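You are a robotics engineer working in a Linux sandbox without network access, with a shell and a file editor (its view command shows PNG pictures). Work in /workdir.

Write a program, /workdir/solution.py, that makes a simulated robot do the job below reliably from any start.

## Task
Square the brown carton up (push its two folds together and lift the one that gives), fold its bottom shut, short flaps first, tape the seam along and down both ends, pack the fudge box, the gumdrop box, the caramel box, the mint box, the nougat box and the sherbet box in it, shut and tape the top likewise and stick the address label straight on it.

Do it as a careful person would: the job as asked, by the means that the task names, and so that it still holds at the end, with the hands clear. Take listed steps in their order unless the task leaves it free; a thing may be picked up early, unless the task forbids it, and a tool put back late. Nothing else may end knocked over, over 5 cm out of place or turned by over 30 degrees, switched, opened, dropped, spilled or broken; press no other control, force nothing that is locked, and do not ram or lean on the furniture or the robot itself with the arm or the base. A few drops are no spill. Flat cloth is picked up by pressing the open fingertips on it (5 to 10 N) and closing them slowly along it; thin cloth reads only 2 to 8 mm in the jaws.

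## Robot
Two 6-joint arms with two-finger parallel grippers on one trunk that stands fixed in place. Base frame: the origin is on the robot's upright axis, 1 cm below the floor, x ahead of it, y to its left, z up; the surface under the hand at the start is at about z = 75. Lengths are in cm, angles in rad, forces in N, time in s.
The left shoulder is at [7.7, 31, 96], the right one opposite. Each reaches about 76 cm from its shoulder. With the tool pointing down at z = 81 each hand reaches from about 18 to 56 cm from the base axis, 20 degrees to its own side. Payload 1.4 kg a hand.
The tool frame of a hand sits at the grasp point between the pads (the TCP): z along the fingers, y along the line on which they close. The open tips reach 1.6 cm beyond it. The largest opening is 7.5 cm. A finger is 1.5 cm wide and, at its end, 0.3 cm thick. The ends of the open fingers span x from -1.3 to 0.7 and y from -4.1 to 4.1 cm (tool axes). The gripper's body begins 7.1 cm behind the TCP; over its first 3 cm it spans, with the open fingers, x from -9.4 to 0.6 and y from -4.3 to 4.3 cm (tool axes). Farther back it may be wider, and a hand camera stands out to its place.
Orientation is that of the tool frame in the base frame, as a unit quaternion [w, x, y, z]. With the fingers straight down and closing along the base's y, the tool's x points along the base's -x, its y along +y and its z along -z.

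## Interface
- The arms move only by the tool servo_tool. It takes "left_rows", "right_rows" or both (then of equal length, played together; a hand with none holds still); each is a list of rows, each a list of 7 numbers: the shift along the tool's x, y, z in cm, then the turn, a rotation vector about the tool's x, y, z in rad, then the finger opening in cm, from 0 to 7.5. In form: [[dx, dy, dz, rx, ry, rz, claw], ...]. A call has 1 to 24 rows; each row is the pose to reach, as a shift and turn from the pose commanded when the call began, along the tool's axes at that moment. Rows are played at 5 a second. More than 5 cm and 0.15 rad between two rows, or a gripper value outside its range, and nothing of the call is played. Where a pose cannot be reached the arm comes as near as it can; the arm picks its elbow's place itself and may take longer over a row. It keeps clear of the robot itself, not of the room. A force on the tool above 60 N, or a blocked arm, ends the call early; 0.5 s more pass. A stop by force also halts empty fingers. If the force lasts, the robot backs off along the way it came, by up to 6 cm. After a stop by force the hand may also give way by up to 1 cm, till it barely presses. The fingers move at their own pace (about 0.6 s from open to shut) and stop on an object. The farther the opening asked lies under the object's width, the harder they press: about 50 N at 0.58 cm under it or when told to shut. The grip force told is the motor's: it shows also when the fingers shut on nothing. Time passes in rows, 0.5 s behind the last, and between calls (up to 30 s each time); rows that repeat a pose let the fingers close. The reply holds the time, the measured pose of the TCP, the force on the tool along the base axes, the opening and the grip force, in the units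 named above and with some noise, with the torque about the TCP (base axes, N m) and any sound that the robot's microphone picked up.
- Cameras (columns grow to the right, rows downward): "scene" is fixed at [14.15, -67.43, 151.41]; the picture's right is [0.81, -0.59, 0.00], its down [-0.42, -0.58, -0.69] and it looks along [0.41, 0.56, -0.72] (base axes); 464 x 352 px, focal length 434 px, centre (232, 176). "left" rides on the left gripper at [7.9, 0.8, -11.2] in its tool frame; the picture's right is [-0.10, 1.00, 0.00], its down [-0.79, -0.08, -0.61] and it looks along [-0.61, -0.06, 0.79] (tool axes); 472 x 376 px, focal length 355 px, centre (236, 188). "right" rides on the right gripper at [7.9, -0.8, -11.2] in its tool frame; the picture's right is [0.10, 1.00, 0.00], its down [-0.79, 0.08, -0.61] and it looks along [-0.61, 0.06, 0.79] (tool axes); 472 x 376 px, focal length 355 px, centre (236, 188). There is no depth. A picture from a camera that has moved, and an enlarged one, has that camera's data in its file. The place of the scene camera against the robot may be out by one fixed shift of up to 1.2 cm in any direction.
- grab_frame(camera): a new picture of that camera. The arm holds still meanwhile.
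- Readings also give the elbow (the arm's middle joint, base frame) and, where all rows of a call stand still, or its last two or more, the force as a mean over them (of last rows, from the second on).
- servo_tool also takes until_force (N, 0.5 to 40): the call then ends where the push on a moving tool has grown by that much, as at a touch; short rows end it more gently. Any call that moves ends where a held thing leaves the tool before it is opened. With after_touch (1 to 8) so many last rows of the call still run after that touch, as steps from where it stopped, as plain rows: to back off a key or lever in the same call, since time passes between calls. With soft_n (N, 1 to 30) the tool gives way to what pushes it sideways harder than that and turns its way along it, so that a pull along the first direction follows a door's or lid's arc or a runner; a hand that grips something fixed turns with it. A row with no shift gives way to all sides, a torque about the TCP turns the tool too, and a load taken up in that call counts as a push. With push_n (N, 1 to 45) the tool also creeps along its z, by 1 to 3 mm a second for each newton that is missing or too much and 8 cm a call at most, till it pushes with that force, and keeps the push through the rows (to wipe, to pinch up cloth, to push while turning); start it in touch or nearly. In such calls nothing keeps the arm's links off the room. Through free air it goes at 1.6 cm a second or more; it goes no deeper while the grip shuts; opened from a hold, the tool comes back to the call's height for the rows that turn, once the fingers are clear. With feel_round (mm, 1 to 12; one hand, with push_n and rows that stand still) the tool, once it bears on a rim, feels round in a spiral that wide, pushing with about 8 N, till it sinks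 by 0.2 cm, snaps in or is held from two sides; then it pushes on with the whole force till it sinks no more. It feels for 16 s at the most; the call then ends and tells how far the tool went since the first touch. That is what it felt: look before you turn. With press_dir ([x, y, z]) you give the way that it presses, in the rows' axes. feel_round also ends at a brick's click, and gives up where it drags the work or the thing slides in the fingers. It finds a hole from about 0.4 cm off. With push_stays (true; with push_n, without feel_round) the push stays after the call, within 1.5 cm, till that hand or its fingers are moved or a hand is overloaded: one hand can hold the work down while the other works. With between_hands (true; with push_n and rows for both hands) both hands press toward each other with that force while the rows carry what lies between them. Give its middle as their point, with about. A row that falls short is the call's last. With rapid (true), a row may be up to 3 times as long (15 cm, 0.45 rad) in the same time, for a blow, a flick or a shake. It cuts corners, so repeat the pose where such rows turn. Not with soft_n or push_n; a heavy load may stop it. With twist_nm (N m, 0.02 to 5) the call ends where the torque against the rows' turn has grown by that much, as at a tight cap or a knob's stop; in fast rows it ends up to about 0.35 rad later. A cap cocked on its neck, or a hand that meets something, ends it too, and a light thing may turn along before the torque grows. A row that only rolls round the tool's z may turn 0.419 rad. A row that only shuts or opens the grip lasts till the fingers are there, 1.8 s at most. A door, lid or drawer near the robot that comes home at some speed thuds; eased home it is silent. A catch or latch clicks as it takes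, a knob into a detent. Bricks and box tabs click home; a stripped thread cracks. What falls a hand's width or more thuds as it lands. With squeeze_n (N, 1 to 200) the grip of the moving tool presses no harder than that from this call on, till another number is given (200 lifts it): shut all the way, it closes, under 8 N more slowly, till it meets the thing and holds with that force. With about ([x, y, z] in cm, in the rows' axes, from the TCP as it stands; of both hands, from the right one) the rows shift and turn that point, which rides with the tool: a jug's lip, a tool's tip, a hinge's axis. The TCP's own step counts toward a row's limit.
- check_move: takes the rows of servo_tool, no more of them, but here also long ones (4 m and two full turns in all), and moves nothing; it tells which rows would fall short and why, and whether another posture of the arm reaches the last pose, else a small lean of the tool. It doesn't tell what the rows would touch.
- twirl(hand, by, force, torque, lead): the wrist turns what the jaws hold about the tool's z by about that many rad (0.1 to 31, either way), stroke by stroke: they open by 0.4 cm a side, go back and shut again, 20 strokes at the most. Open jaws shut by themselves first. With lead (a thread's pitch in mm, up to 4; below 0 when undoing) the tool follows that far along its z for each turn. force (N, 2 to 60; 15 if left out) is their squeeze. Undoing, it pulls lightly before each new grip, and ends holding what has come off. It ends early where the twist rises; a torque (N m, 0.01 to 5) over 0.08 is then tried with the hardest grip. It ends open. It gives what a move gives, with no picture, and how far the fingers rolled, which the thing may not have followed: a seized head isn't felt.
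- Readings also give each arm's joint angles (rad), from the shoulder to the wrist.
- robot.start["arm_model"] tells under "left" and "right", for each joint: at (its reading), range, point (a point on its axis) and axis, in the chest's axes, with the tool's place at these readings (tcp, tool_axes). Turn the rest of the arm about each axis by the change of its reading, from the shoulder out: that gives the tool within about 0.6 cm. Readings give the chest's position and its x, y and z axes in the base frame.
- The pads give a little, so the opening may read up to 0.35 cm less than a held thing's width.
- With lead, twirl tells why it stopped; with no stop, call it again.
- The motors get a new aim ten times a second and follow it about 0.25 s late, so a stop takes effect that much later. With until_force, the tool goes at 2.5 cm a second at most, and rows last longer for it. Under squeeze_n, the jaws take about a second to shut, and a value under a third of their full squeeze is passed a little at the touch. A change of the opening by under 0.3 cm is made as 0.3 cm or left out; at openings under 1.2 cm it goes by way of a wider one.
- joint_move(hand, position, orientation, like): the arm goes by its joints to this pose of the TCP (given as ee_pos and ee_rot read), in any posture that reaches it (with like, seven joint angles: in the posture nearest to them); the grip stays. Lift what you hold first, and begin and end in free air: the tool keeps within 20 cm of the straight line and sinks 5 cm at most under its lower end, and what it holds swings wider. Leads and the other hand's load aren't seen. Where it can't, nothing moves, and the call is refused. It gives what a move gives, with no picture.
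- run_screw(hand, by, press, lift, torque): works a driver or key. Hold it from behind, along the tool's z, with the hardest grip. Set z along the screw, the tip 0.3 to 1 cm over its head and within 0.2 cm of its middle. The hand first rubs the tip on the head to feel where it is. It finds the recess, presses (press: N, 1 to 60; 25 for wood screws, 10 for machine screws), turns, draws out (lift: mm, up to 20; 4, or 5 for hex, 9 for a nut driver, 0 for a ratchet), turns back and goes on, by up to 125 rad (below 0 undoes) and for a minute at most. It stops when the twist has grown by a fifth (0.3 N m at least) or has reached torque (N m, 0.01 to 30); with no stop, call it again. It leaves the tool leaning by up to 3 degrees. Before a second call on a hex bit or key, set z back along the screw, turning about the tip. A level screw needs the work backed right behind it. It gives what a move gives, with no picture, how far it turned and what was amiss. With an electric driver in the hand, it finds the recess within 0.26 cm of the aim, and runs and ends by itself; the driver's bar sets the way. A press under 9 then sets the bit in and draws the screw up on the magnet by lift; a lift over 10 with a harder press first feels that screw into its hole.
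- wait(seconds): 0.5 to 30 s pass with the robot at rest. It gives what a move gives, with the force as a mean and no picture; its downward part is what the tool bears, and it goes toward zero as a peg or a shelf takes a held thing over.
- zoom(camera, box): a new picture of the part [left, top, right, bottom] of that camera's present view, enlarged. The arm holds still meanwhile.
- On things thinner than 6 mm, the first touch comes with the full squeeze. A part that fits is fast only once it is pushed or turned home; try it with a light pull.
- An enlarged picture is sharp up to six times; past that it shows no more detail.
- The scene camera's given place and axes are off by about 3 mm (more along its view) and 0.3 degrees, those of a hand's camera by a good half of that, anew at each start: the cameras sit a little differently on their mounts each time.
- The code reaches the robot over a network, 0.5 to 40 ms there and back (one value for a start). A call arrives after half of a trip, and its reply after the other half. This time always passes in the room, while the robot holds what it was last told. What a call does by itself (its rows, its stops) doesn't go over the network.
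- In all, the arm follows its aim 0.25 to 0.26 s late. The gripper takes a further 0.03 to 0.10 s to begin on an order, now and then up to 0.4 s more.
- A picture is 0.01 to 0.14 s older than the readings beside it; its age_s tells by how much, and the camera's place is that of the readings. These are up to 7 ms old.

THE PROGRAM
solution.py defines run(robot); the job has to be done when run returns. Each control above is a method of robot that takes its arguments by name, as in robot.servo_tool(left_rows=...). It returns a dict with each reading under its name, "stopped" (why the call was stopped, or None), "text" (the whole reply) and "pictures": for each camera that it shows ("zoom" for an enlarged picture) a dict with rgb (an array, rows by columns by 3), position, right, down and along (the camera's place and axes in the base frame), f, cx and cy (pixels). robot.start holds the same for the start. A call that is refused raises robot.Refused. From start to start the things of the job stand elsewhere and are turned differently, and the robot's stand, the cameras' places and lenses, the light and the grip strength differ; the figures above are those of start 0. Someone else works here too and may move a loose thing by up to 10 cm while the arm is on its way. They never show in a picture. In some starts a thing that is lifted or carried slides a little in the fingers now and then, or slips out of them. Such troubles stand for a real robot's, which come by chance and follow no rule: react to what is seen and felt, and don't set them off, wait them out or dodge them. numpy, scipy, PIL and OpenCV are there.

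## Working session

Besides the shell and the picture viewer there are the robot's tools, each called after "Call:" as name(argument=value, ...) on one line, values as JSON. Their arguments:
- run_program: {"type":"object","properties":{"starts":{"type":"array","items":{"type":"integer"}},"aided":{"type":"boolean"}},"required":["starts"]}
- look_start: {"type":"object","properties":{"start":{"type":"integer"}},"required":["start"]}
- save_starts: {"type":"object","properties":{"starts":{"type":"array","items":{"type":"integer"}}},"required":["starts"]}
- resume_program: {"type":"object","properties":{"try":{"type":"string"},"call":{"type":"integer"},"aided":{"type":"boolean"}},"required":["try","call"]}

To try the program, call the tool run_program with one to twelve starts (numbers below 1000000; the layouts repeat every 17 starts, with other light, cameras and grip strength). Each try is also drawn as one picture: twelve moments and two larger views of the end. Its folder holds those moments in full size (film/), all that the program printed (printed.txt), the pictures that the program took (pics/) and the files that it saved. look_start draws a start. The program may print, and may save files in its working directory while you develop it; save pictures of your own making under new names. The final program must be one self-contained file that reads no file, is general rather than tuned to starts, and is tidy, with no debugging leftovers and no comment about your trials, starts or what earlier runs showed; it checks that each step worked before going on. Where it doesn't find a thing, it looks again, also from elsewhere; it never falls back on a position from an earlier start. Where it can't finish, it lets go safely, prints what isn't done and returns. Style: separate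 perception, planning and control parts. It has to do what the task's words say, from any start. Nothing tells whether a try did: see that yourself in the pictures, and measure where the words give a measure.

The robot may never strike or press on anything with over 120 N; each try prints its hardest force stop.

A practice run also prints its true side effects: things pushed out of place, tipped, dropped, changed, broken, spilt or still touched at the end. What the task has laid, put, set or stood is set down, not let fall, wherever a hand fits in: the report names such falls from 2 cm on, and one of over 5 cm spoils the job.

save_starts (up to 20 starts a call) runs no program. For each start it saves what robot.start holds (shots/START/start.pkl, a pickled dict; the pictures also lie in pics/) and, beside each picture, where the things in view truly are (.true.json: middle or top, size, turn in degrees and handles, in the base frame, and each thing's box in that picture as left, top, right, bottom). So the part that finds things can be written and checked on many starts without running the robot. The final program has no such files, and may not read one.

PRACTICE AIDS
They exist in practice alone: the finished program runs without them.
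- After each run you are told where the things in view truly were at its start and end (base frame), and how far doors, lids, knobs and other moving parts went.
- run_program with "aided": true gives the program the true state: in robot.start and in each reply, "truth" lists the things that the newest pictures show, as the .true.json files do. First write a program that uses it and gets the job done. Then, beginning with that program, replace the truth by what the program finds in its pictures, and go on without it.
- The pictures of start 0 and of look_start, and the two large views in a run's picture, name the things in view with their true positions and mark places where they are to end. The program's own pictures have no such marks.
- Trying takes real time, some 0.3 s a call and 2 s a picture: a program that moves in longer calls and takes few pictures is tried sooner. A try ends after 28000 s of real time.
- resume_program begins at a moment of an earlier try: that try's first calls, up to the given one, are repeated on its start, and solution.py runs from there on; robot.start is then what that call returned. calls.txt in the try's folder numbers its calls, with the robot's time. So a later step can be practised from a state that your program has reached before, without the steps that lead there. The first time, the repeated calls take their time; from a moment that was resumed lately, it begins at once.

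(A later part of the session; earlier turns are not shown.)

```bash
cd /workdir; cat src/j_job.py
```

```text
# =============================================================================================
# The job
# =============================================================================================

class Worker:
    """What all steps share: the workplace, the hands and eyes, and ways to try a thing again."""

    def __init__(self, robot):
        self.place = Workplace()
        self.hands = Hands(robot)
        self.eyes = Eyes(self.hands, self.place)
        self.spot = self.packing_spot = self.gun_home = None

    def room(self, *without):
        return room_of(self.place, *without)

    def room_for(self, hand, *without):
        """The room with the other arm in it, if that has to stay where it is."""
        other = OTHER[hand]
        return replace(self.room(*without), balls=self.hands.balls(other) if self.hands.busy(other) else ())

    def give_way(self, hand, tools):
        """Take an idle hand out of the way of the other one's poses."""
        hands = self.hands
        if not hands.busy(hand) and Room(0, balls=hands.balls(hand)).apart(*hands.arm[OTHER[hand]].swept(tools)).min() < 6:
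            hands.travel(hand, ASIDE[hand], self.room())

    def until(self, done, act, look=lambda: None, tries=3):
        """Act and look until the check is met; after trouble, let go and begin again from what is then seen."""
        trouble = None
        for _ in range(tries):
            if done():
                return
            try:
                act()
            except Trouble as caught:
                trouble = caught
                print(f'Trying again: {trouble}')
                self.let_go()
            look()
        if not done():
            raise trouble or Trouble('it did not work in several tries')

    def shape(self, done, act, **spread):
        """The same for work on the carton; `spread` tells which of its measures may turn out otherwise."""
        self.until(lambda: done(self.place.carton), act, lambda: self.eyes.look_at_carton(**spread))

    def persist(self, act, tries=3):
        """The same for an action that checks itself."""
        results = []
        self.until(lambda: results, lambda: results.append(act()), tries)

    def let_go(self):
        """Stop pushing, open the fingers and draw the hands back."""
        hands = self.hands
        for hand in HANDS:
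            with contextlib.suppress(Trouble):
                hands.move(**{hand: hands.tool(hand)})
                if hands.opening(hand) > 0.05 or hands.pinching[hand]:
                    hands.grip(**{hand: min(OPEN, hands.opening(hand) + 3)})
                hands.load[hand], hands.pinching[hand] = None, False
                hands.draw_back(hand, 6)

    def hold_down(self, tool, force, gap, height):
        """Come down from the height with the left hand, and keep pressing at this pose."""
        hands = self.hands
        hands.grip(left=gap)
        hands.travel('left', shift(z=height) @ tool, self.room())
        hands.move(left=shift(z=height - 0.5) @ tool)
        tool = pose(place_of(tool - hands.tool('left')) * [1, 1, 0]) @ tool
        hands.holding_down['left'] = True
        hands.move(left=[hands.pressing('left', shift(z=part * height) @ tool, -share * force * UP)
                         for part, share in ((0.5, 0), (0, 0.4), (0, 1))], step=1)

    def lift_off(self, hand, tool, height):
        """Stop holding something down at this pose."""
        self.hands.move(**{hand: tool}, step=2)
        self.hands.draw_back(hand, height, UP - 0.4 * tool[:3, 2])
        self.hands.holding_down[hand] = False

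    def survey(self):
        self.eyes.survey()
        self.gun_home = self.place.gun
        self.spot, self.packing_spot = (plan_work_spot(self.hands.arm, self.place, upright) for upright in (False, True))

class BoxHandler(Worker):
    """Moves the boxes of sweets."""
    SQUEEZE = 10

    def take_box(self, name, hand, pick):
        hands, box = self.hands, self.place.boxes[name]
        hands.grip(**{hand: OPEN})
        hands.travel(hand, shift(z=5) @ pick, self.room())
        hands.move(**{hand: shift(z=3.5) @ pick})
        lag = place_of(shift(z=3.5) @ pick - hands.tool(hand))
        if not self.eyes.still_there(hand, box, lambda view: like_box(view, name, box.place)):
            raise Trouble(f'the {name} box has been moved')
        hands.move(**{hand: pose(lag) @ pick}, step=1.2)
        hands.grip(self.SQUEEZE, **{hand: 0})
        hands.move(**{hand: shift(z=5) @ pick}, step=1.2)
        if abs(hands.opening(hand) - box.size[1]) > 1:
            hands.move(**{hand: pick}, step=1.2)
            raise Trouble(f'the {name} box is not well in the hand')

    def move_box(self, name, busy):
        """Set a box down where the left hand reaches it well."""
        hands, place = self.hands, self.place
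        box = self.eyes.look_at_box(name)
        room = self.room(box)
        hand, goal, pick, put = plan_transfer({'left': hands.arm['left']}, box, *free_spots(box, place, busy), room, room, OPEN, 5)
        hands.travel(OTHER[hand], REST[OTHER[hand]], self.room())
        self.take_box(name, hand, pick)
        hands.load[hand] = box_load(box, inverse(put) @ goal)
        hands.travel(hand, shift(z=5) @ put, room, step=3)
        hands.move(**{hand: put}, step=1.2)
        place.boxes[name] = box.moved_to(goal)
        hands.grip(**{hand: OPEN})
        hands.load[hand] = None
        hands.move(**{hand: shift(z=5) @ put})

    def clear(self, busy):
        """Take the boxes off the busy ground."""
        for name in BOXES:
            if distance_to([self.place.boxes[name]], busy).min() < 0.5:
                self.persist(lambda: self.move_box(name, busy))


class GunHandler(Worker):
    """Takes up the tape gun and lays it down."""
    grasp = None

    def bearing_gun(self, gun_pose, force=np.zeros(3)):
        """The pose to aim at so that the sagging arm has the gun here and pushes with its roller."""
        in_tool = inverse(self.grasp)
        return self.hands.arm['right'].exerting(gun_pose @ self.grasp, (Gun.WEIGHT * UP, apply(in_tool, Gun.WEIGHT_AT)),
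                                                (force, apply(in_tool, Gun.ROLLER)))

    def take_gun(self, hanging):
        hands = self.hands
        hands.grip(right=OPEN)
        for _ in range(4):
            gun, self.grasp = self.eyes.look_at_gun(), gun_grasp(hanging)
            pick = gun.own_frame @ self.grasp
            hands.travel('right', shift(z=8) @ pick, self.room())
            hands.move(right=shift(z=5) @ pick)
            if not self.eyes.still_there('right', gun, like_gun):
                continue
            hands.move(right=pose(place_of(shift(z=5) @ pick - hands.tool('right'))) @ pick, step=1.5)
            hands.grip(right=0)
            with contextlib.suppress(Trouble):
                if 1.4 < hands.opening('right') < 2.8:
                    hands.move(right=[self.bearing_gun(shift(z=up) @ gun.own_frame) for up in (1, 10)], step=1)
                    hands.load['right'], self.place.gun = gun_load(self.grasp), None
                    return
            hands.grip(right=OPEN)
            hands.move(right=shift(z=10) @ pick)
        raise Trouble('the tape gun could not be picked up')

    def lay_gun(self, gun):
        hands = self.hands
        hands.travel('right', self.bearing_gun(shift(z=10) @ gun.own_frame), self.room(), step=3)
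        hands.move(right=[self.bearing_gun(shift(z=1) @ gun.own_frame), gun.own_frame @ self.grasp], step=1)
        hands.grip(right=6)
        hands.load['right'], self.place.gun = None, gun
        hands.move(right=shift(z=9) @ gun.own_frame @ self.grasp)

    def ready_gun(self):
        """Turn the gun aside so that it can be gripped for taping."""
        self.gun_rest = plan_gun_rest(self.hands.arm['right'], self.place, self.spot)
        self.take_gun(hanging=False)
        self.lay_gun(self.gun_rest)


class Erector(BoxHandler):
    """Squares the carton, stands it up and turns it over."""

    def clear_for_erecting(self):
        carton, goal = self.place.carton, plan_squaring_spot(self.place, self.spot)
        ways = [carton.moved_to(blend(carton.frame, goal.frame, part)) for part in (0, 0.3, 0.6, 1)]
        self.clear(np.vstack([way.patch((-21, 21), (-14.5, 14.5)) for way in ways[1:]]
                             + [way.patch((-25, -21), (-5, 3)) for way in ways]
                             + [goal.patch((-25, 5), (-16, 16)), self.spot.patch((-19, 19), (-17, 19))]))

    def squeeze_folds(self, carton, pitches, force, corner=0.):
        """Aims for both hands that push the two folds toward each other."""
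        tools = {'left': fold_touch(carton, 'left', pitches['left'], corner, -0.5),
                 'right': fold_touch(carton, 'right', pitches['right'], corner, -0.5 - 2.5 * ramp(corner, 25, 90))}
        way = unit(place_of(tools['right'] - tools['left']))
        forces = {'left': force * carton.way(1, 0, 0) - 2 * UP, 'right': -force * way}
        return {hand: self.hands.pressing(hand, tools[hand], forces[hand]) for hand in HANDS}

    def go_to_folds(self, cartons, corners):
        hands, carton = self.hands, self.place.carton
        room = self.room(carton)
        pitches = {hand: plan_fold_pitch(hands.arm[hand], hand, cartons, corners, room) for hand in HANDS}
        hands.grip(left=0, right=0)
        for hand in HANDS:
            hands.travel(hand, fold_touch(carton, hand, pitches[hand], corners[0], 4, 1.5), self.room())
        hands.move(**{hand: fold_touch(carton, hand, pitches[hand], corners[0], -0.5, 1.5) for hand in HANDS}, step=1.2)
        return pitches

    def slide_flat(self, goal):
        hands, carton = self.hands, self.place.carton
        pitches = self.go_to_folds([carton, goal], [0])
        aims = [self.squeeze_folds(carton.moved_to(blend(carton.frame, goal.frame, part)), pitches, 7)
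                for part in np.linspace(0, 1, 6)]
        hands.move(**{hand: [aim[hand] for aim in aims] for hand in HANDS}, step=0.8)
        self.place.carton = carton.moved_to(goal.frame)
        hands.move(**{hand: [fold_touch(goal, hand, pitches[hand], 0, up, 1.5) for up in (0, 4)] for hand in HANDS},
                   step=1.2)

    def unfold(self):
        """Push the folds together, lift the right one as it gives, and lead it up until the walls stand."""
        hands, carton = self.hands, self.place.carton
        corner = carton.corner if carton.corner > 8 else 0
        pitches = self.go_to_folds([carton], [corner, 45, 90])
        hands.move(**self.squeeze_folds(carton, pitches, 4 if corner else 8, corner), step=1)
        if not corner:
            corner, spans = 32, []
            for force in range(8, 42, 3):
                hands.move(**self.squeeze_folds(carton, pitches, force, corner), step=1)
                spans.append(norm(hands.fingertip('left') - hands.fingertip('right')) + 0.06 * force)
                if spans[-1] < min(spans[0] - 0.6, carton.length + carton.width + 1):
                    break
        aims = [self.squeeze_folds(carton, pitches, 4, now) for now in np.linspace(corner + 3, 94, 7)]
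        hands.move(**{hand: [aim[hand] for aim in aims] for hand in HANDS}, step=1.2)
        hands.wait(4)
        hands.move(right=[self.squeeze_folds(carton, pitches, 0, now)['right'] for now in (85, 70, 55)], step=1.2)
        self.place.carton = carton.opened_to(50)
        hands.draw_back('left', 5)
        hands.draw_back('right', 5, carton.way(1, 0, 1))

    def overbend(self):
        """Lean the walls so far over that they spring back to square.

        The left hand keeps the carton from sliding until the right one can do so by pressing down on it.
        """
        hands, carton = self.hands, self.place.carton
        rising, leaning = np.linspace(carton.corner, 104, 4), (104, 114, 124, 136)
        stations = [(carton.corner, 3, 3), *((corner, 1.3) for corner in rising), *((corner, 0) for corner in leaning), (88, 3, 3)]
        hover, *tools, clear = plan_straddle(hands.arm['right'], carton, stations, self.room(carton))
        pitch = plan_fold_pitch(hands.arm['left'], 'left', [carton], [104], self.room(carton))
        hands.grip(left=0, right=straddling_gap(carton.corner))
        hands.travel('left', fold_touch(carton, 'left', pitch, 104, 3, 2.5), self.room())
        hands.move(left=[fold_touch(carton, 'left', pitch, 104, up, 0.3) for up in (1, -0.7)], step=1.2)
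        hands.travel('right', hover, self.room())
        hands.move(right=[hands.pressing('right', tool, carton.way(-3, 0, -press))
                          for tool, press in zip(tools, (0, 0, 0, 0, 10))], step=1)
        self.place.carton = carton.opened_to(104)
        hands.draw_back('left', 8, carton.way(-1, 0, 0.7))
        hands.travel('left', ASIDE['left'], self.room())
        for tool, corner in zip(tools[5:], leaning[1:]):
            hands.gap['right'] = straddling_gap(corner)
            hands.move(right=hands.pressing('right', tool, carton.way(-1.5, 0, -10)), step=1)
        hands.wait(7)
        hands.move(right=[*tools[:4:-1], clear], step=1.2)
        self.place.carton = carton.opened_to(90)

    def square_up(self):
        goal = plan_squaring_spot(self.place, self.spot)
        self.eyes.look_at_carton(x=3, y=3)
        self.shape(lambda carton: carton.is_near(goal, 2.5, 7), lambda: self.slide_flat(goal), x=3, y=3)
        self.shape(lambda carton: carton.corner > 28, self.unfold, corner=15, y=3)
        self.shape(lambda carton: carton.corner > 84, self.overbend, corner=10, y=3)

    def take_flap(self, hand, tools):
        """Begin a planned pinch; gives the poses that remain."""
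        hands = self.hands
        self.give_way(OTHER[hand], tools)
        hands.grip(**{hand: PINCH_GAP})
        hands.travel(hand, tools[0], self.room())
        hands.move(**{hand: tools[1]}, step=1.5)
        hands.pinch(hand)
        return tools[2:]

    def stand_up(self, goal):
        """Take the upper flap that faces the robot, and roll the carton onto its far end."""
        hands, carton = self.hands, self.place.carton
        states = standing_up(carton, goal, 30)
        _, first, *tools, clear = plan_pinch(hands.arm['left'], 'F', states, self.room(carton), 0.03)
        hands.travel('right', ASIDE['right'], self.room())
        hands.grip(left=6)
        bent, straight = (place_of(state.flap_frame('F') @ shift(z=carton.flap - 1.5)) for state in (states[0][1], carton))
        astride = pose(straight - bent) @ first
        hands.travel('left', pose(carton.way(0, -5, 0)) @ astride, self.room())
        hands.move(left=[astride, first @ shift(y=2 * np.sign(first[2, 1]))], step=1)
        hands.gap['left'] = 2
        hands.move(left=first, step=0.7)
        hands.pinch('left')
        hands.move(left=tools, step=0.7, turn=0.05)
        self.place.carton = replace(carton.moved_to(goal.frame), lying=False)
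        hands.unpinch('left', clear)
        self.eyes.look_at_carton(x=3, y=3, yaw=8, corner=6, F=8)

    def lay_on_side(self):
        """A quarter turn between two fingertips."""
        hands, carton = self.hands, self.place.carton
        goal = replace(self.packing_spot.moved_to(blend(self.spot.frame, self.packing_spot.frame, 0.5)), lying=True)
        paths = {hand: plan_roll(hands.arm[hand], hand, carton, goal, self.room(carton)) for hand in HANDS}
        ways = unit(apply(paths['right'], FINGERTIP) - apply(paths['left'], FINGERTIP))
        hands.grip(left=0, right=0)
        self.give_way('left', paths['right'][:1])
        for hand in ('right', 'left'):
            hands.travel(hand, paths[hand][0], self.room())
        aims = {hand: [hands.pressing(hand, tool, -ROLLING_SQUEEZE * SIDE[hand] * way) for tool, way in zip(paths[hand], ways)]
                for hand in HANDS}
        print('  ', [(-SIDE[hand] * ways[0] @ paths[hand][0][:3, :3]).round(2) for hand in HANDS])
        seq = {hand: [paths[hand][1], *aims[hand][1:-1], *paths[hand][-2:]] for hand in HANDS}
        for i in range(11):
            hands.move(**{hand: seq[hand][i] for hand in HANDS}, step=0.7); dbg(); print(i,tc()[:26],tips())
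        self.place.carton = goal
        self.eyes.look_at_carton(x=3, y=3, yaw=6)

    def stand_on_bottom(self):
        self.stand_up(self.packing_spot)


class Folder(Erector):
    """Folds the flaps of the standing carton's upper end."""
    CREASE = 50         # a fresh crease is too stiff for a push; pinched and bent this far, it gives

    def plan_crease(self, hand, name, carton, room):
        """Take the flap where it is, bring the carton into the given state, bend the flap and ease it back."""
        states = folding(carton, name, self.CREASE)
        return plan_pinch(self.hands.arm[hand], name, [(np.eye(4), self.place.carton), *states, states[-2]], room)

    def bend(self, hand, name, tools):
        hands = self.hands
        *tools, back, clear = tools
        hands.move(**{hand: [hands.pressing(hand, tool, -3 * UP) for tool in tools]}, step=1, turn=0.07)
        hands.wait(3)
        hands.move(**{hand: back}, step=1)
        self.place.carton = replace(self.place.carton, **{name: sprung_back(self.CREASE)})
        hands.unpinch(hand, clear)

    def crease(self, hand, name, carton=None):
        carton = carton or self.place.carton
        bending = self.take_flap(hand, self.plan_crease(hand, name, carton, self.room_for(hand, self.place.carton)))
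        self.place.carton = carton
        self.bend(hand, name, bending)

    def crease_short_flaps(self):
        """The left hand holds a long flap, so that the right one can pull the walls square as it begins."""
        carton, arms = self.place.carton, self.hands.arm
        square = carton.opened_to(90)
        room = self.room(carton)
        room = replace(room, balls=arms['right'].swept(self.plan_crease('right', 'R', square, room), PINCH_GAP))
        clear, = self.take_flap('left', plan_pinch(arms['left'], 'F', [(np.eye(4), carton)], room))
        self.crease('right', 'R', square)
        self.hands.unpinch('left', clear)
        self.eyes.look_at_carton(corner=4, R=15)
        self.crease('right', 'L')
        self.eyes.look_at_carton(corner=4, L=15)

    def plan_push(self, hand, name, states, forces, rooms, along=0.):
        """The poses of a push on a flap, and the aims that give it these forces."""
        tools = plan_flap_push(self.hands.arm[hand], hand, name, states, rooms, along)
        return tools, np.array([self.hands.pressing(hand, tool, force * state.flap_frame(name)[:3, 1])
                                for tool, force, state in zip(tools, [0, *forces], states)])

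    def push_short_flaps(self, angle):
        """Both at once, so that the carton stays put, and far enough that they spring back to about shut."""
        hands, carton = self.hands, self.place.carton
        angles = np.linspace(min(carton.L, carton.R) + 18, angle, 6)
        states = [carton] + [replace(carton, L=now, R=now) for now in angles]
        rooms, aims = [self.room(carton)] * len(states), {}
        for hand, name in zip(HANDS, 'LR'):
            tools, aims[hand] = self.plan_push(hand, name, states, [1, 3, 3, 3, 3, 3.5], rooms)
            rooms = [replace(room, balls=hands.arm[hand].swept(tool)) for room, tool in zip(rooms, tools)]
        hands.grip(left=0, right=0)
        self.give_way('left', aims['right'][:1])
        for hand in ('right', 'left'):
            hands.travel(hand, aims[hand][0], self.room())
        hands.move(**{hand: aims[hand][1:] for hand in HANDS}, step=1, turn=0.1)
        hands.wait(6)
        hands.move(**{hand: aims[hand][-2::-1] for hand in HANDS}, step=1.5)
        self.place.carton = replace(carton, corner=90, L=sprung_back(angle), R=sprung_back(angle))
        self.eyes.look_at_carton(L=12, R=12)

    def fold_short_bottom_flaps(self):
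        self.push_short_flaps(152)

    def press_flap(self, name):
        """The pad grips, so it can press plumb and does not push the carton away."""
        hands, carton = self.hands, self.place.carton
        hover, *tools, clear = plan_flap_press(hands.arm['left'], carton, name, self.room_for('left', carton))
        self.give_way('right', tools)
        hands.grip(left=PINCH_GAP)
        hands.travel('left', hover, self.room())
        hands.move(left=[hands.pressing('left', tool, -force * UP) for tool, force in zip(tools, (0, 0, 4, 8, 10, 12))], step=0.8)
        hands.wait(6)
        hands.move(left=[*tools[:-4:-1], clear], step=1.2)
        self.place.carton = replace(carton, **{name: sprung_back(90)})

    def fold_long_flap(self, name, spot):
        self.shape(lambda carton: getattr(carton, name) > 17,
                   lambda: self.crease('left', name, self.place.carton.moved_to(spot.frame)), **{name: 12})
        self.shape(lambda carton: getattr(carton, name) > 45, lambda: self.press_flap(name), **{name: 12})

    def fold_long_bottom_flaps(self):
        for name in 'FN':
            self.fold_long_flap(name, self.spot)


class Taper(GunHandler):
    """Runs one strip of tape up the right end, along the seam and down the left end."""

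    def roller(self):
        """The roller's place in the carton's frame, with heights counted from the shut flaps."""
        carton = self.place.carton
        return apply(inverse(carton.frame) @ self.hands.tool('right') @ inverse(self.grasp), Gun.ROLLER) - carton.top * UP

    def roller_aim(self, along, up, dip, push=0., press=0.):
        carton = self.place.carton
        return self.bearing_gun(pose(carton.way(*self.trim)) @ gun_on_seam(carton, along, carton.top + up, dip),
                                carton.way(push, 0, -press))

    def roll(self, *stations):
        """Lead the roller through the stations, then learn how far it has strayed from the seam."""
        self.hands.move(right=[self.roller_aim(*station) for station in stations], step=1, turn=0.08)
        self.trim[1] -= 0.5 * np.clip(self.roller()[1], -0.6, 0.6)
        print('  ', np.round(stations[-1], 1), self.roller().round(1))

    def gun_room(self, stations):
        """The room for the left hand while the gun goes through the stations."""
        carton = self.place.carton
        tools = [self.roller_aim(*station[:count]) for station in stations for count in (3, 5)]
        return replace(self.room(carton), balls=self.hands.arm['right'].swept(tools, 2.2, self.hands.load['right']))

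    def fetch_gun(self):
        self.hands.travel('left', ASIDE['left'], self.room())
        self.take_gun(hanging=True)
        self.trim = np.zeros(3)
        self.hands.travel('right', self.roller_aim(self.place.carton.end + 6, -TAB, FIRST_DIP), self.room(), step=3)
        dbg('gun', 60, self.hands.tool('right')[:3, 3] - 10 * UP)

    def tape_first_half(self):
        hands, carton, radius = self.hands, self.place.carton, Gun.ROLLER_RADIUS
        wall = carton.end + radius
        hold = plan_seam_hold(hands.arm['left'], carton, self.gun_room([(wall, radius, FIRST_DIP), (2, radius, FIRST_DIP)]))
        self.hold_down(hold, 16, OPEN, 7)
        self.place.carton = carton = replace(carton, N=90, F=90); dbg('held')
        self.roll((wall + 2, -TAB, FIRST_DIP))
        self.roll((wall + 1, -TAB, FIRST_DIP))
        self.roll((wall, -TAB, FIRST_DIP), (wall, -TAB, FIRST_DIP, -5.5))
        self.roll((wall, 1 - TAB, FIRST_DIP, -5.5, -1), (wall, -0.5, FIRST_DIP, -5.5, -1)); dbg('up')
        edge = self.roller()[0] - radius
        self.roll((wall, -0.5, FIRST_DIP, -2.5, -1), (wall, radius, FIRST_DIP, -2.5, -1))
        for push in (-3, -3.5, -4):
            if self.roller()[0] > edge + 0.1:
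                self.roll((wall, radius + 0.3, FIRST_DIP, push, -1))
        along = min(self.roller()[0], edge - 0.4)
        self.roll((along, radius, FIRST_DIP, -0.7, 9))
        for along in np.linspace(along, 2, 3)[1:]:
            self.roll((along, radius, FIRST_DIP, -1, 9))
        dbg('half')
        self.lift_off('left', hold, 4)

    def tape_second_half(self):
        hands, carton, radius = self.hands, self.place.carton, Gun.ROLLER_RADIUS
        wall = carton.end + radius
        stations = [(along, radius, dip) for along, dip in np.linspace((2, FIRST_DIP), (0.6 - carton.end, LAST_DIP), 5)]
        room = self.gun_room(stations + [(-wall, -TAB, LAST_DIP)]).plus(carton.blocks())
        hold, = plan_touch(hands.arm['left'], [carton.frame @ shift(-8, 6.8, carton.top)], room, -18 * UP)
        self.hold_down(hold, 18, 0, 4); dbg('held')
        for station in stations[1:]:
            self.roll((*station, -1, 9))
        dbg('end')
        along, _, top = self.roller() - radius * UP
        self.roll((along, radius, LAST_DIP), (-wall - 0.5, radius, LAST_DIP))
        self.roll((-wall - 0.5, top - 1.7, LAST_DIP))
        self.roll((-wall, top - 1.7, LAST_DIP, 5.5, 0.5))
        self.roll((-wall, top - TAB, LAST_DIP, 5.5, 1)); dbg('down')
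        self.roll((-wall, top - TAB, 55, 5.5))
        self.roll((-wall, top - TAB, 55), (-wall - 3, top - TAB, 55))
        self.roll((-wall - 4, 7, 70))
        self.lift_off('left', hold, 4)

    def gun_away(self):
        self.hands.travel('left', ASIDE['left'], self.room())
        self.lay_gun(self.gun_rest)


class Job(Folder, Taper):

    def steps(self):
        return [('look over the table', self.survey),
                ('lay the tape gun ready', self.ready_gun),
                ('make room', self.clear_for_erecting),
                ('square the carton', self.square_up),
                ('stand it up', lambda: self.stand_up(self.spot)),
                ('crease the short flaps', self.crease_short_flaps),
                ('fold the short flaps', self.fold_short_bottom_flaps),
                ('fold the long flaps', self.fold_long_bottom_flaps),
                ('fetch the gun', self.fetch_gun),
                ('tape 1', self.tape_first_half),
                ('tape 2', self.tape_second_half),
                ('gun away', self.gun_away),
                ('lay it on its side', self.lay_on_side),
                ('stand it on its bottom', self.stand_on_bottom)]


def run(robot):
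    job = Job(robot)
    steps = job.steps()
    for index, (_, step) in enumerate(steps):
        try:
            step()
        except Trouble as trouble:
            job.let_go()
            print(f'Stopped, as {trouble}. Not done: ' + '; '.join(what for what, _ in steps[index:]))
            return
    print('The carton is packed, taped and labelled.')
```

```bash
cd /workdir; cat src/a_geometry.py src/c_things.py
```

```text
"""Erect a carton, tape its bottom, pack six boxes, tape its top and label it.

Parts: geometry, models (arms and things), perception, planning, control, and the job's steps.
Lengths are in cm and forces in N. Joint angles are in rad, all other angles in degrees.
"""
import contextlib
import itertools
from dataclasses import dataclass, field, replace

import cv2
import numpy as np
from scipy.spatial.distance import cdist
from scipy.spatial.transform import Rotation

# =============================================================================================
# Geometry. Poses are 4x4 matrices; most helpers also take stacks of their arguments.
# =============================================================================================

X, Y, UP = np.eye(3)


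def sin(degrees):
    return np.sin(np.radians(degrees))


def cos(degrees):
    return np.cos(np.radians(degrees))


def bearing(vector):
    return np.degrees(np.arctan2(vector[1], vector[0]))


def wrap(degrees, period=360):
    return (degrees + period / 2) % period - period / 2


def norm(vector):
    return np.linalg.norm(vector, axis=-1)


def unit(vector):
    vector = np.asarray(vector, float)
    return vector / np.maximum(norm(vector), 1e-9)[..., None]


def spin(axis, radians):
    """Rotation about the coordinate axis 0, 1 or 2."""
    i, j = (axis + 1) % 3, (axis + 2) % 3
    c, s = np.cos(radians), np.sin(radians)
    matrix = np.zeros(np.shape(radians) + (3, 3))
    matrix[..., axis, axis] = 1
    matrix[..., i, i], matrix[..., i, j], matrix[..., j, i], matrix[..., j, j] = c, -s, s, c
    return matrix


def pose(place=(0, 0, 0), axes=np.eye(3)):
    place = np.asarray(place, float)
    matrix = np.zeros(np.broadcast_shapes(place.shape[:-1], axes.shape[:-2]) + (4, 4))
    matrix[..., :3, :3], matrix[..., :3, 3], matrix[..., 3, 3] = axes, place, 1
    return matrix


def vec(x, y, z):
    return np.stack(np.broadcast_arrays(x, y, z), -1).astype(float)


def shift(x=0, y=0, z=0):
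    return pose(vec(x, y, z))


def rot_x(degrees):
    return pose(axes=spin(0, np.radians(degrees)))


def rot_y(degrees):
    return pose(axes=spin(1, np.radians(degrees)))


def rot_z(degrees):
    return pose(axes=spin(2, np.radians(degrees)))


def twist(values):
    """Pose from a shift and a rotation vector."""
    return pose(values[:3], Rotation.from_rotvec(values[3:], degrees=True).as_matrix())


def place_of(matrix):
    return matrix[..., :3, 3]


def inverse(matrix):
    axes = np.swapaxes(matrix[..., :3, :3], -1, -2)
    return pose(-(axes @ matrix[..., :3, 3:])[..., 0], axes)


def apply(matrix, points):
    """One point, or rows of points, taken from the pose's frame into its parent's."""
    points = np.asarray(points, float)
    if points.ndim == 1:
        return matrix[..., :3, :3] @ points + place_of(matrix)
    return points @ np.swapaxes(matrix[..., :3, :3], -1, -2) + matrix[..., None, :3, 3]


def turn_between(first, second):
    return Rotation.from_matrix(first[:3, :3].T @ second[:3, :3]).as_rotvec()


def blend(first, second, part):
    axes = first[:3, :3] @ Rotation.from_rotvec(part * turn_between(first, second)).as_matrix()
    return pose(place_of(first) + part * (place_of(second) - place_of(first)), axes)


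def grid(*values):
    """Every combination of the values, as one flat array for each."""
    return [axis.ravel() for axis in np.meshgrid(*values, indexing='ij')]


CORNERS = np.array(list(itertools.product((-1., 1.), repeat=3)))
FACES = [[0, 1, 3, 2], [4, 6, 7, 5], [0, 4, 5, 1], [2, 3, 7, 6], [1, 5, 7, 3]]


@dataclass
class Block:
    """A cuboid: the pose of its middle and half its size."""
    frame: np.ndarray
    half: np.ndarray

    def corners(self):
        return apply(self.frame, CORNERS * np.asarray(self.half)[..., None, :])

    def faces(self):
        """The four sides and the top."""
        return self.corners()[..., FACES, :]

    def distance(self, points):
        local = self.frame[:3, :3].T @ (np.reshape(points, (-1, 3)) - place_of(self.frame)).T
        beyond = np.abs(local) - np.reshape(self.half, (3, 1))
        outside = np.sqrt(np.square(np.maximum(beyond, 0)).sum(0))
        return (outside + np.minimum(beyond.max(0), 0)).reshape(np.shape(points)[:-1])


class Trouble(Exception):
    """A step could not be planned or did not turn out as it should."""


# =============================================================================================
# Models of the things
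# =============================================================================================

CARD = 0.3          # thickness of the carton's card
FLAPS = 'NRFL'      # near, right, far and left, as the robot sees them; N and F are the long ones


def sprung_back(angle):
    """Where a flap comes to rest after it has been held at the angle for some seconds."""
    return 0.64 * (angle - 9)


def rectangle(length, width):
    return CORNERS[FACES[-1]] * [length / 2, width / 2, 0]


@dataclass(frozen=True)
class Thing:
    """Something on the table. While it is being looked for, its fields may be arrays of guesses."""
    x: float
    y: float
    table: float
    yaw: float
    scale: float = 1.

    frame = property(lambda self: shift(self.x, self.y, self.table) @ rot_z(self.yaw))
    place = property(lambda self: vec(self.x, self.y, self.table))

    def point(self, along, across, up):
        return self.place + (self.frame[..., :3, :3] @ vec(along, across, up)[..., None])[..., 0]

    def way(self, along, across, up):
        return self.point(along, across, up) - self.place

    def moved_to(self, frame):
        return replace(self, x=frame[0, 3], y=frame[1, 3], yaw=bearing(frame[:3, 0]))

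    def is_near(self, other, distance, angle):
        return norm(self.place - other.place) < distance and abs(self.yaw - other.yaw) < angle

    def patch(self, along, across, step=3.):
        """Points just over the table that cover a rectangle, given by its limits in this thing's frame."""
        spans = [np.linspace(*limits, int(np.ptp(limits) / step) + 2) for limits in (along, across)]
        return apply(self.frame, vec(*grid(*spans), 1.5))


@dataclass(frozen=True)
class Carton(Thing):
    """The carton. Its frame is on the table under its middle, x along its length to the right.

    The flap angles are those of the end that is worked on, from 0 (open) to 90 (shut). That end is
    on top, or faces the robot while the carton is lying.
    """
    corner: float = 2.          # angle between the walls: 0 flat, 90 square
    N: float = 0.
    R: float = 0.
    F: float = 0.
    L: float = 0.
    lying: bool = True
    other_end_shut: bool = False

    length = property(lambda self: 24.0 * self.scale)       # inside measures
    width = property(lambda self: 17.0 * self.scale)
    wall = property(lambda self: 10.1 * self.scale)
    flap = property(lambda self: self.width / 2)
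    rim = property(lambda self: self.wall + (CARD / 2 if self.other_end_shut else self.flap))
    top = property(lambda self: self.rim + CARD / 2)        # of the shut long flaps
    end = property(lambda self: self.length / 2 + CARD)     # x of the right wall's outside

    def span(self, name):
        return self.length if name in 'NF' else self.width

    def opened_to(self, corner):
        """The lying carton after its walls have swung up, the lowest one staying in place."""
        moved = self.frame @ shift(self.width / 2 * (cos(corner) - cos(self.corner)))
        return replace(self.moved_to(moved), corner=corner)

    def hinge(self, name):
        """Frame in the middle of a flap's crease: x along it, y inward, z along the open flap."""
        tube = self.frame
        if self.lying:
            whole = self.rim + self.flap
            tube = tube @ shift(0, whole / 2, CARD + self.width / 2 * sin(self.corner)) @ rot_x(90)
        if name in 'FL':
            tube = tube @ rot_z(180)
        if name in 'NF':
            middle = shift(-self.width / 2 * cos(self.corner), -self.width / 2 * sin(self.corner), self.rim)
        else:
            middle = shift(self.length / 2, 0, self.rim - CARD) @ rot_z(self.corner)
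        return tube @ middle @ shift(y=-CARD / 2)

    def flap_frame(self, name, angle=None):
        return self.hinge(name) @ rot_x(-np.asarray(getattr(self, name) if angle is None else angle))

    def panels(self):
        """Frame, half width and half height of the four walls and then of the four flaps."""
        heights = [self.rim if name in 'NF' else self.rim - 1.5 * CARD for name in FLAPS]
        walls = [(self.hinge(name) @ shift(z=-height / 2), self.span(name) / 2, height / 2)
                 for name, height in zip(FLAPS, heights)]
        return walls + [(self.flap_frame(name) @ shift(z=self.flap / 2), self.span(name) / 2 - CARD, self.flap / 2)
                        for name in FLAPS]

    def faces(self):
        outsides = [apply(frame, vec(wide, CARD / 2, high)[..., None, :] * CORNERS[FACES[2]])
                    for frame, wide, high in self.panels()]
        return np.stack(np.broadcast_arrays(*outsides), -3)

    def blocks(self, without=''):
        return [Block(frame, vec(wide, CARD / 2, high))
                for name, (frame, wide, high) in zip('....' + FLAPS, self.panels()) if name not in without]


@dataclass(frozen=True)
class Box(Thing):
    """A box of sweets, with x along its longer side on the table."""
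    shape: tuple = (7.5, 5., 3.)

    size = property(lambda self: np.multiply.outer(self.scale, self.shape))
    middle = property(lambda self: self.frame @ shift(z=self.size[..., 2] / 2))

    def blocks(self):
        return [Block(self.middle, self.size / 2)]

    def faces(self):
        return self.blocks()[0].faces()


# In the order of packing: the usual size, the hue of the box and that of the band on it.
BOXES = {'fudge': ((8.0, 5.2, 3.4), 55, -55), 'gumdrop': ((7.8, 5.0, 2.8), 0, -88),
         'caramel': ((7.5, 5.0, 3.25), -53, -130), 'mint': ((7.05, 4.55, 2.2), -128, 0),
         'nougat': ((8.0, 4.45, 2.8), 128, 0), 'sherbet': ((7.25, 4.8, 3.0), -87, -87)}
PLAINEST_FIRST = ('fudge', 'nougat', 'sherbet', 'caramel', 'mint', 'gumdrop')   # whose hue is on no other box


@dataclass(frozen=True)
class Gun(Thing):
    """The tape gun on its side. Its own frame is at the handle's end, in the middle of the tape's width."""
    HALF_WIDTH = 2.9
    ROLLER, ROLLER_RADIUS = np.array([29.45, -3.3, 0]), 1.25
    ROLL = np.array([19.2, 2.5, 0])
    WEIGHT, WEIGHT_AT = 4.3, np.array([18.5, 1, 0])
    BALLS = np.array([[1, 0, 0, 1.7], [4, 0, 0, 1.7], [7, 0, 0, 1.7], [21.6, 2.5, 0, 3.4], [16.8, 2.5, 0, 3.4],
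                      [19.2, 4.9, 0, 3.4], [19.2, 0, 0, 3.4], [25, -1.5, 0, 3], [28.6, -2, 0, 2.7]])

    own_frame = property(lambda self: self.frame @ shift(z=self.HALF_WIDTH))

    def blocks(self):
        return [Block(self.own_frame @ shift(6.2, 0, -0.7), vec(6.2, 1.1, 1.9)),
                Block(self.own_frame @ shift(19.2, 2.3), vec(5.3, 5.5, 2.9)),
                Block(self.own_frame @ shift(27.5, -1.5), vec(3.2, 3.1, 2.9))]

    def faces(self):
        """The red parts: the handle and the hub of the roll."""
        hub = self.own_frame[..., None, :, :] @ pose(self.ROLL + 2.5 * UP) @ rot_z(np.arange(0, 180, 30))
        return np.concatenate([self.blocks()[0].faces(), apply(hub, rectangle(7.4, 2))], -3)


@dataclass(frozen=True)
class Label(Thing):
    """The label, with x along it away from the end that overhangs its feeder."""
    height: float = 7.5
    LENGTH, WIDTH = 11.4, 7.6

    def blocks(self):
        return [Block(self.frame @ shift(2.6, 0, self.height / 2), vec(5.9, 6, self.height / 2)),
                Block(self.frame @ shift(z=self.height), vec(self.LENGTH / 2, self.WIDTH / 2, 0.5))]

    def faces(self):
        return apply(self.frame @ shift(z=self.height), rectangle(self.LENGTH, self.WIDTH))[..., None, :, :]


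@dataclass(frozen=True)
class Board(Thing):
    """The leaning board with the instructions. Its frame is on its front edge, x away from the robot."""

    def blocks(self):
        return [Block(self.frame @ rot_y(28) @ shift(10, 0, 15), vec(10, 26, 15)),
                Block(self.frame @ shift(30, 0, 40), vec(10, 90, 40))]


@dataclass
class Workplace:
    """Where everything was last seen. The table's edges have their x pointing off it."""
    carton: Carton = None
    gun: Gun = None
    label: Label = None
    board: Board = None
    boxes: dict = field(default_factory=dict)
    edges: list = field(default_factory=list)

    table = property(lambda self: self.carton.table)

    def things(self, *without):
        things = [self.carton, self.gun, self.label, self.board, *self.boxes.values()]
        return [thing for thing in things if thing and not any(thing is other for other in without)]

    def inside_edges(self, points):
        return np.min([(edge.place - points) @ edge.way(1, 0, 0) for edge in self.edges], 0)


def distance_to(things, points):
    return np.min([np.full(points.shape[:-1], 99.)]
                  + [block.distance(points) for thing in things for block in thing.blocks()], 0)
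```

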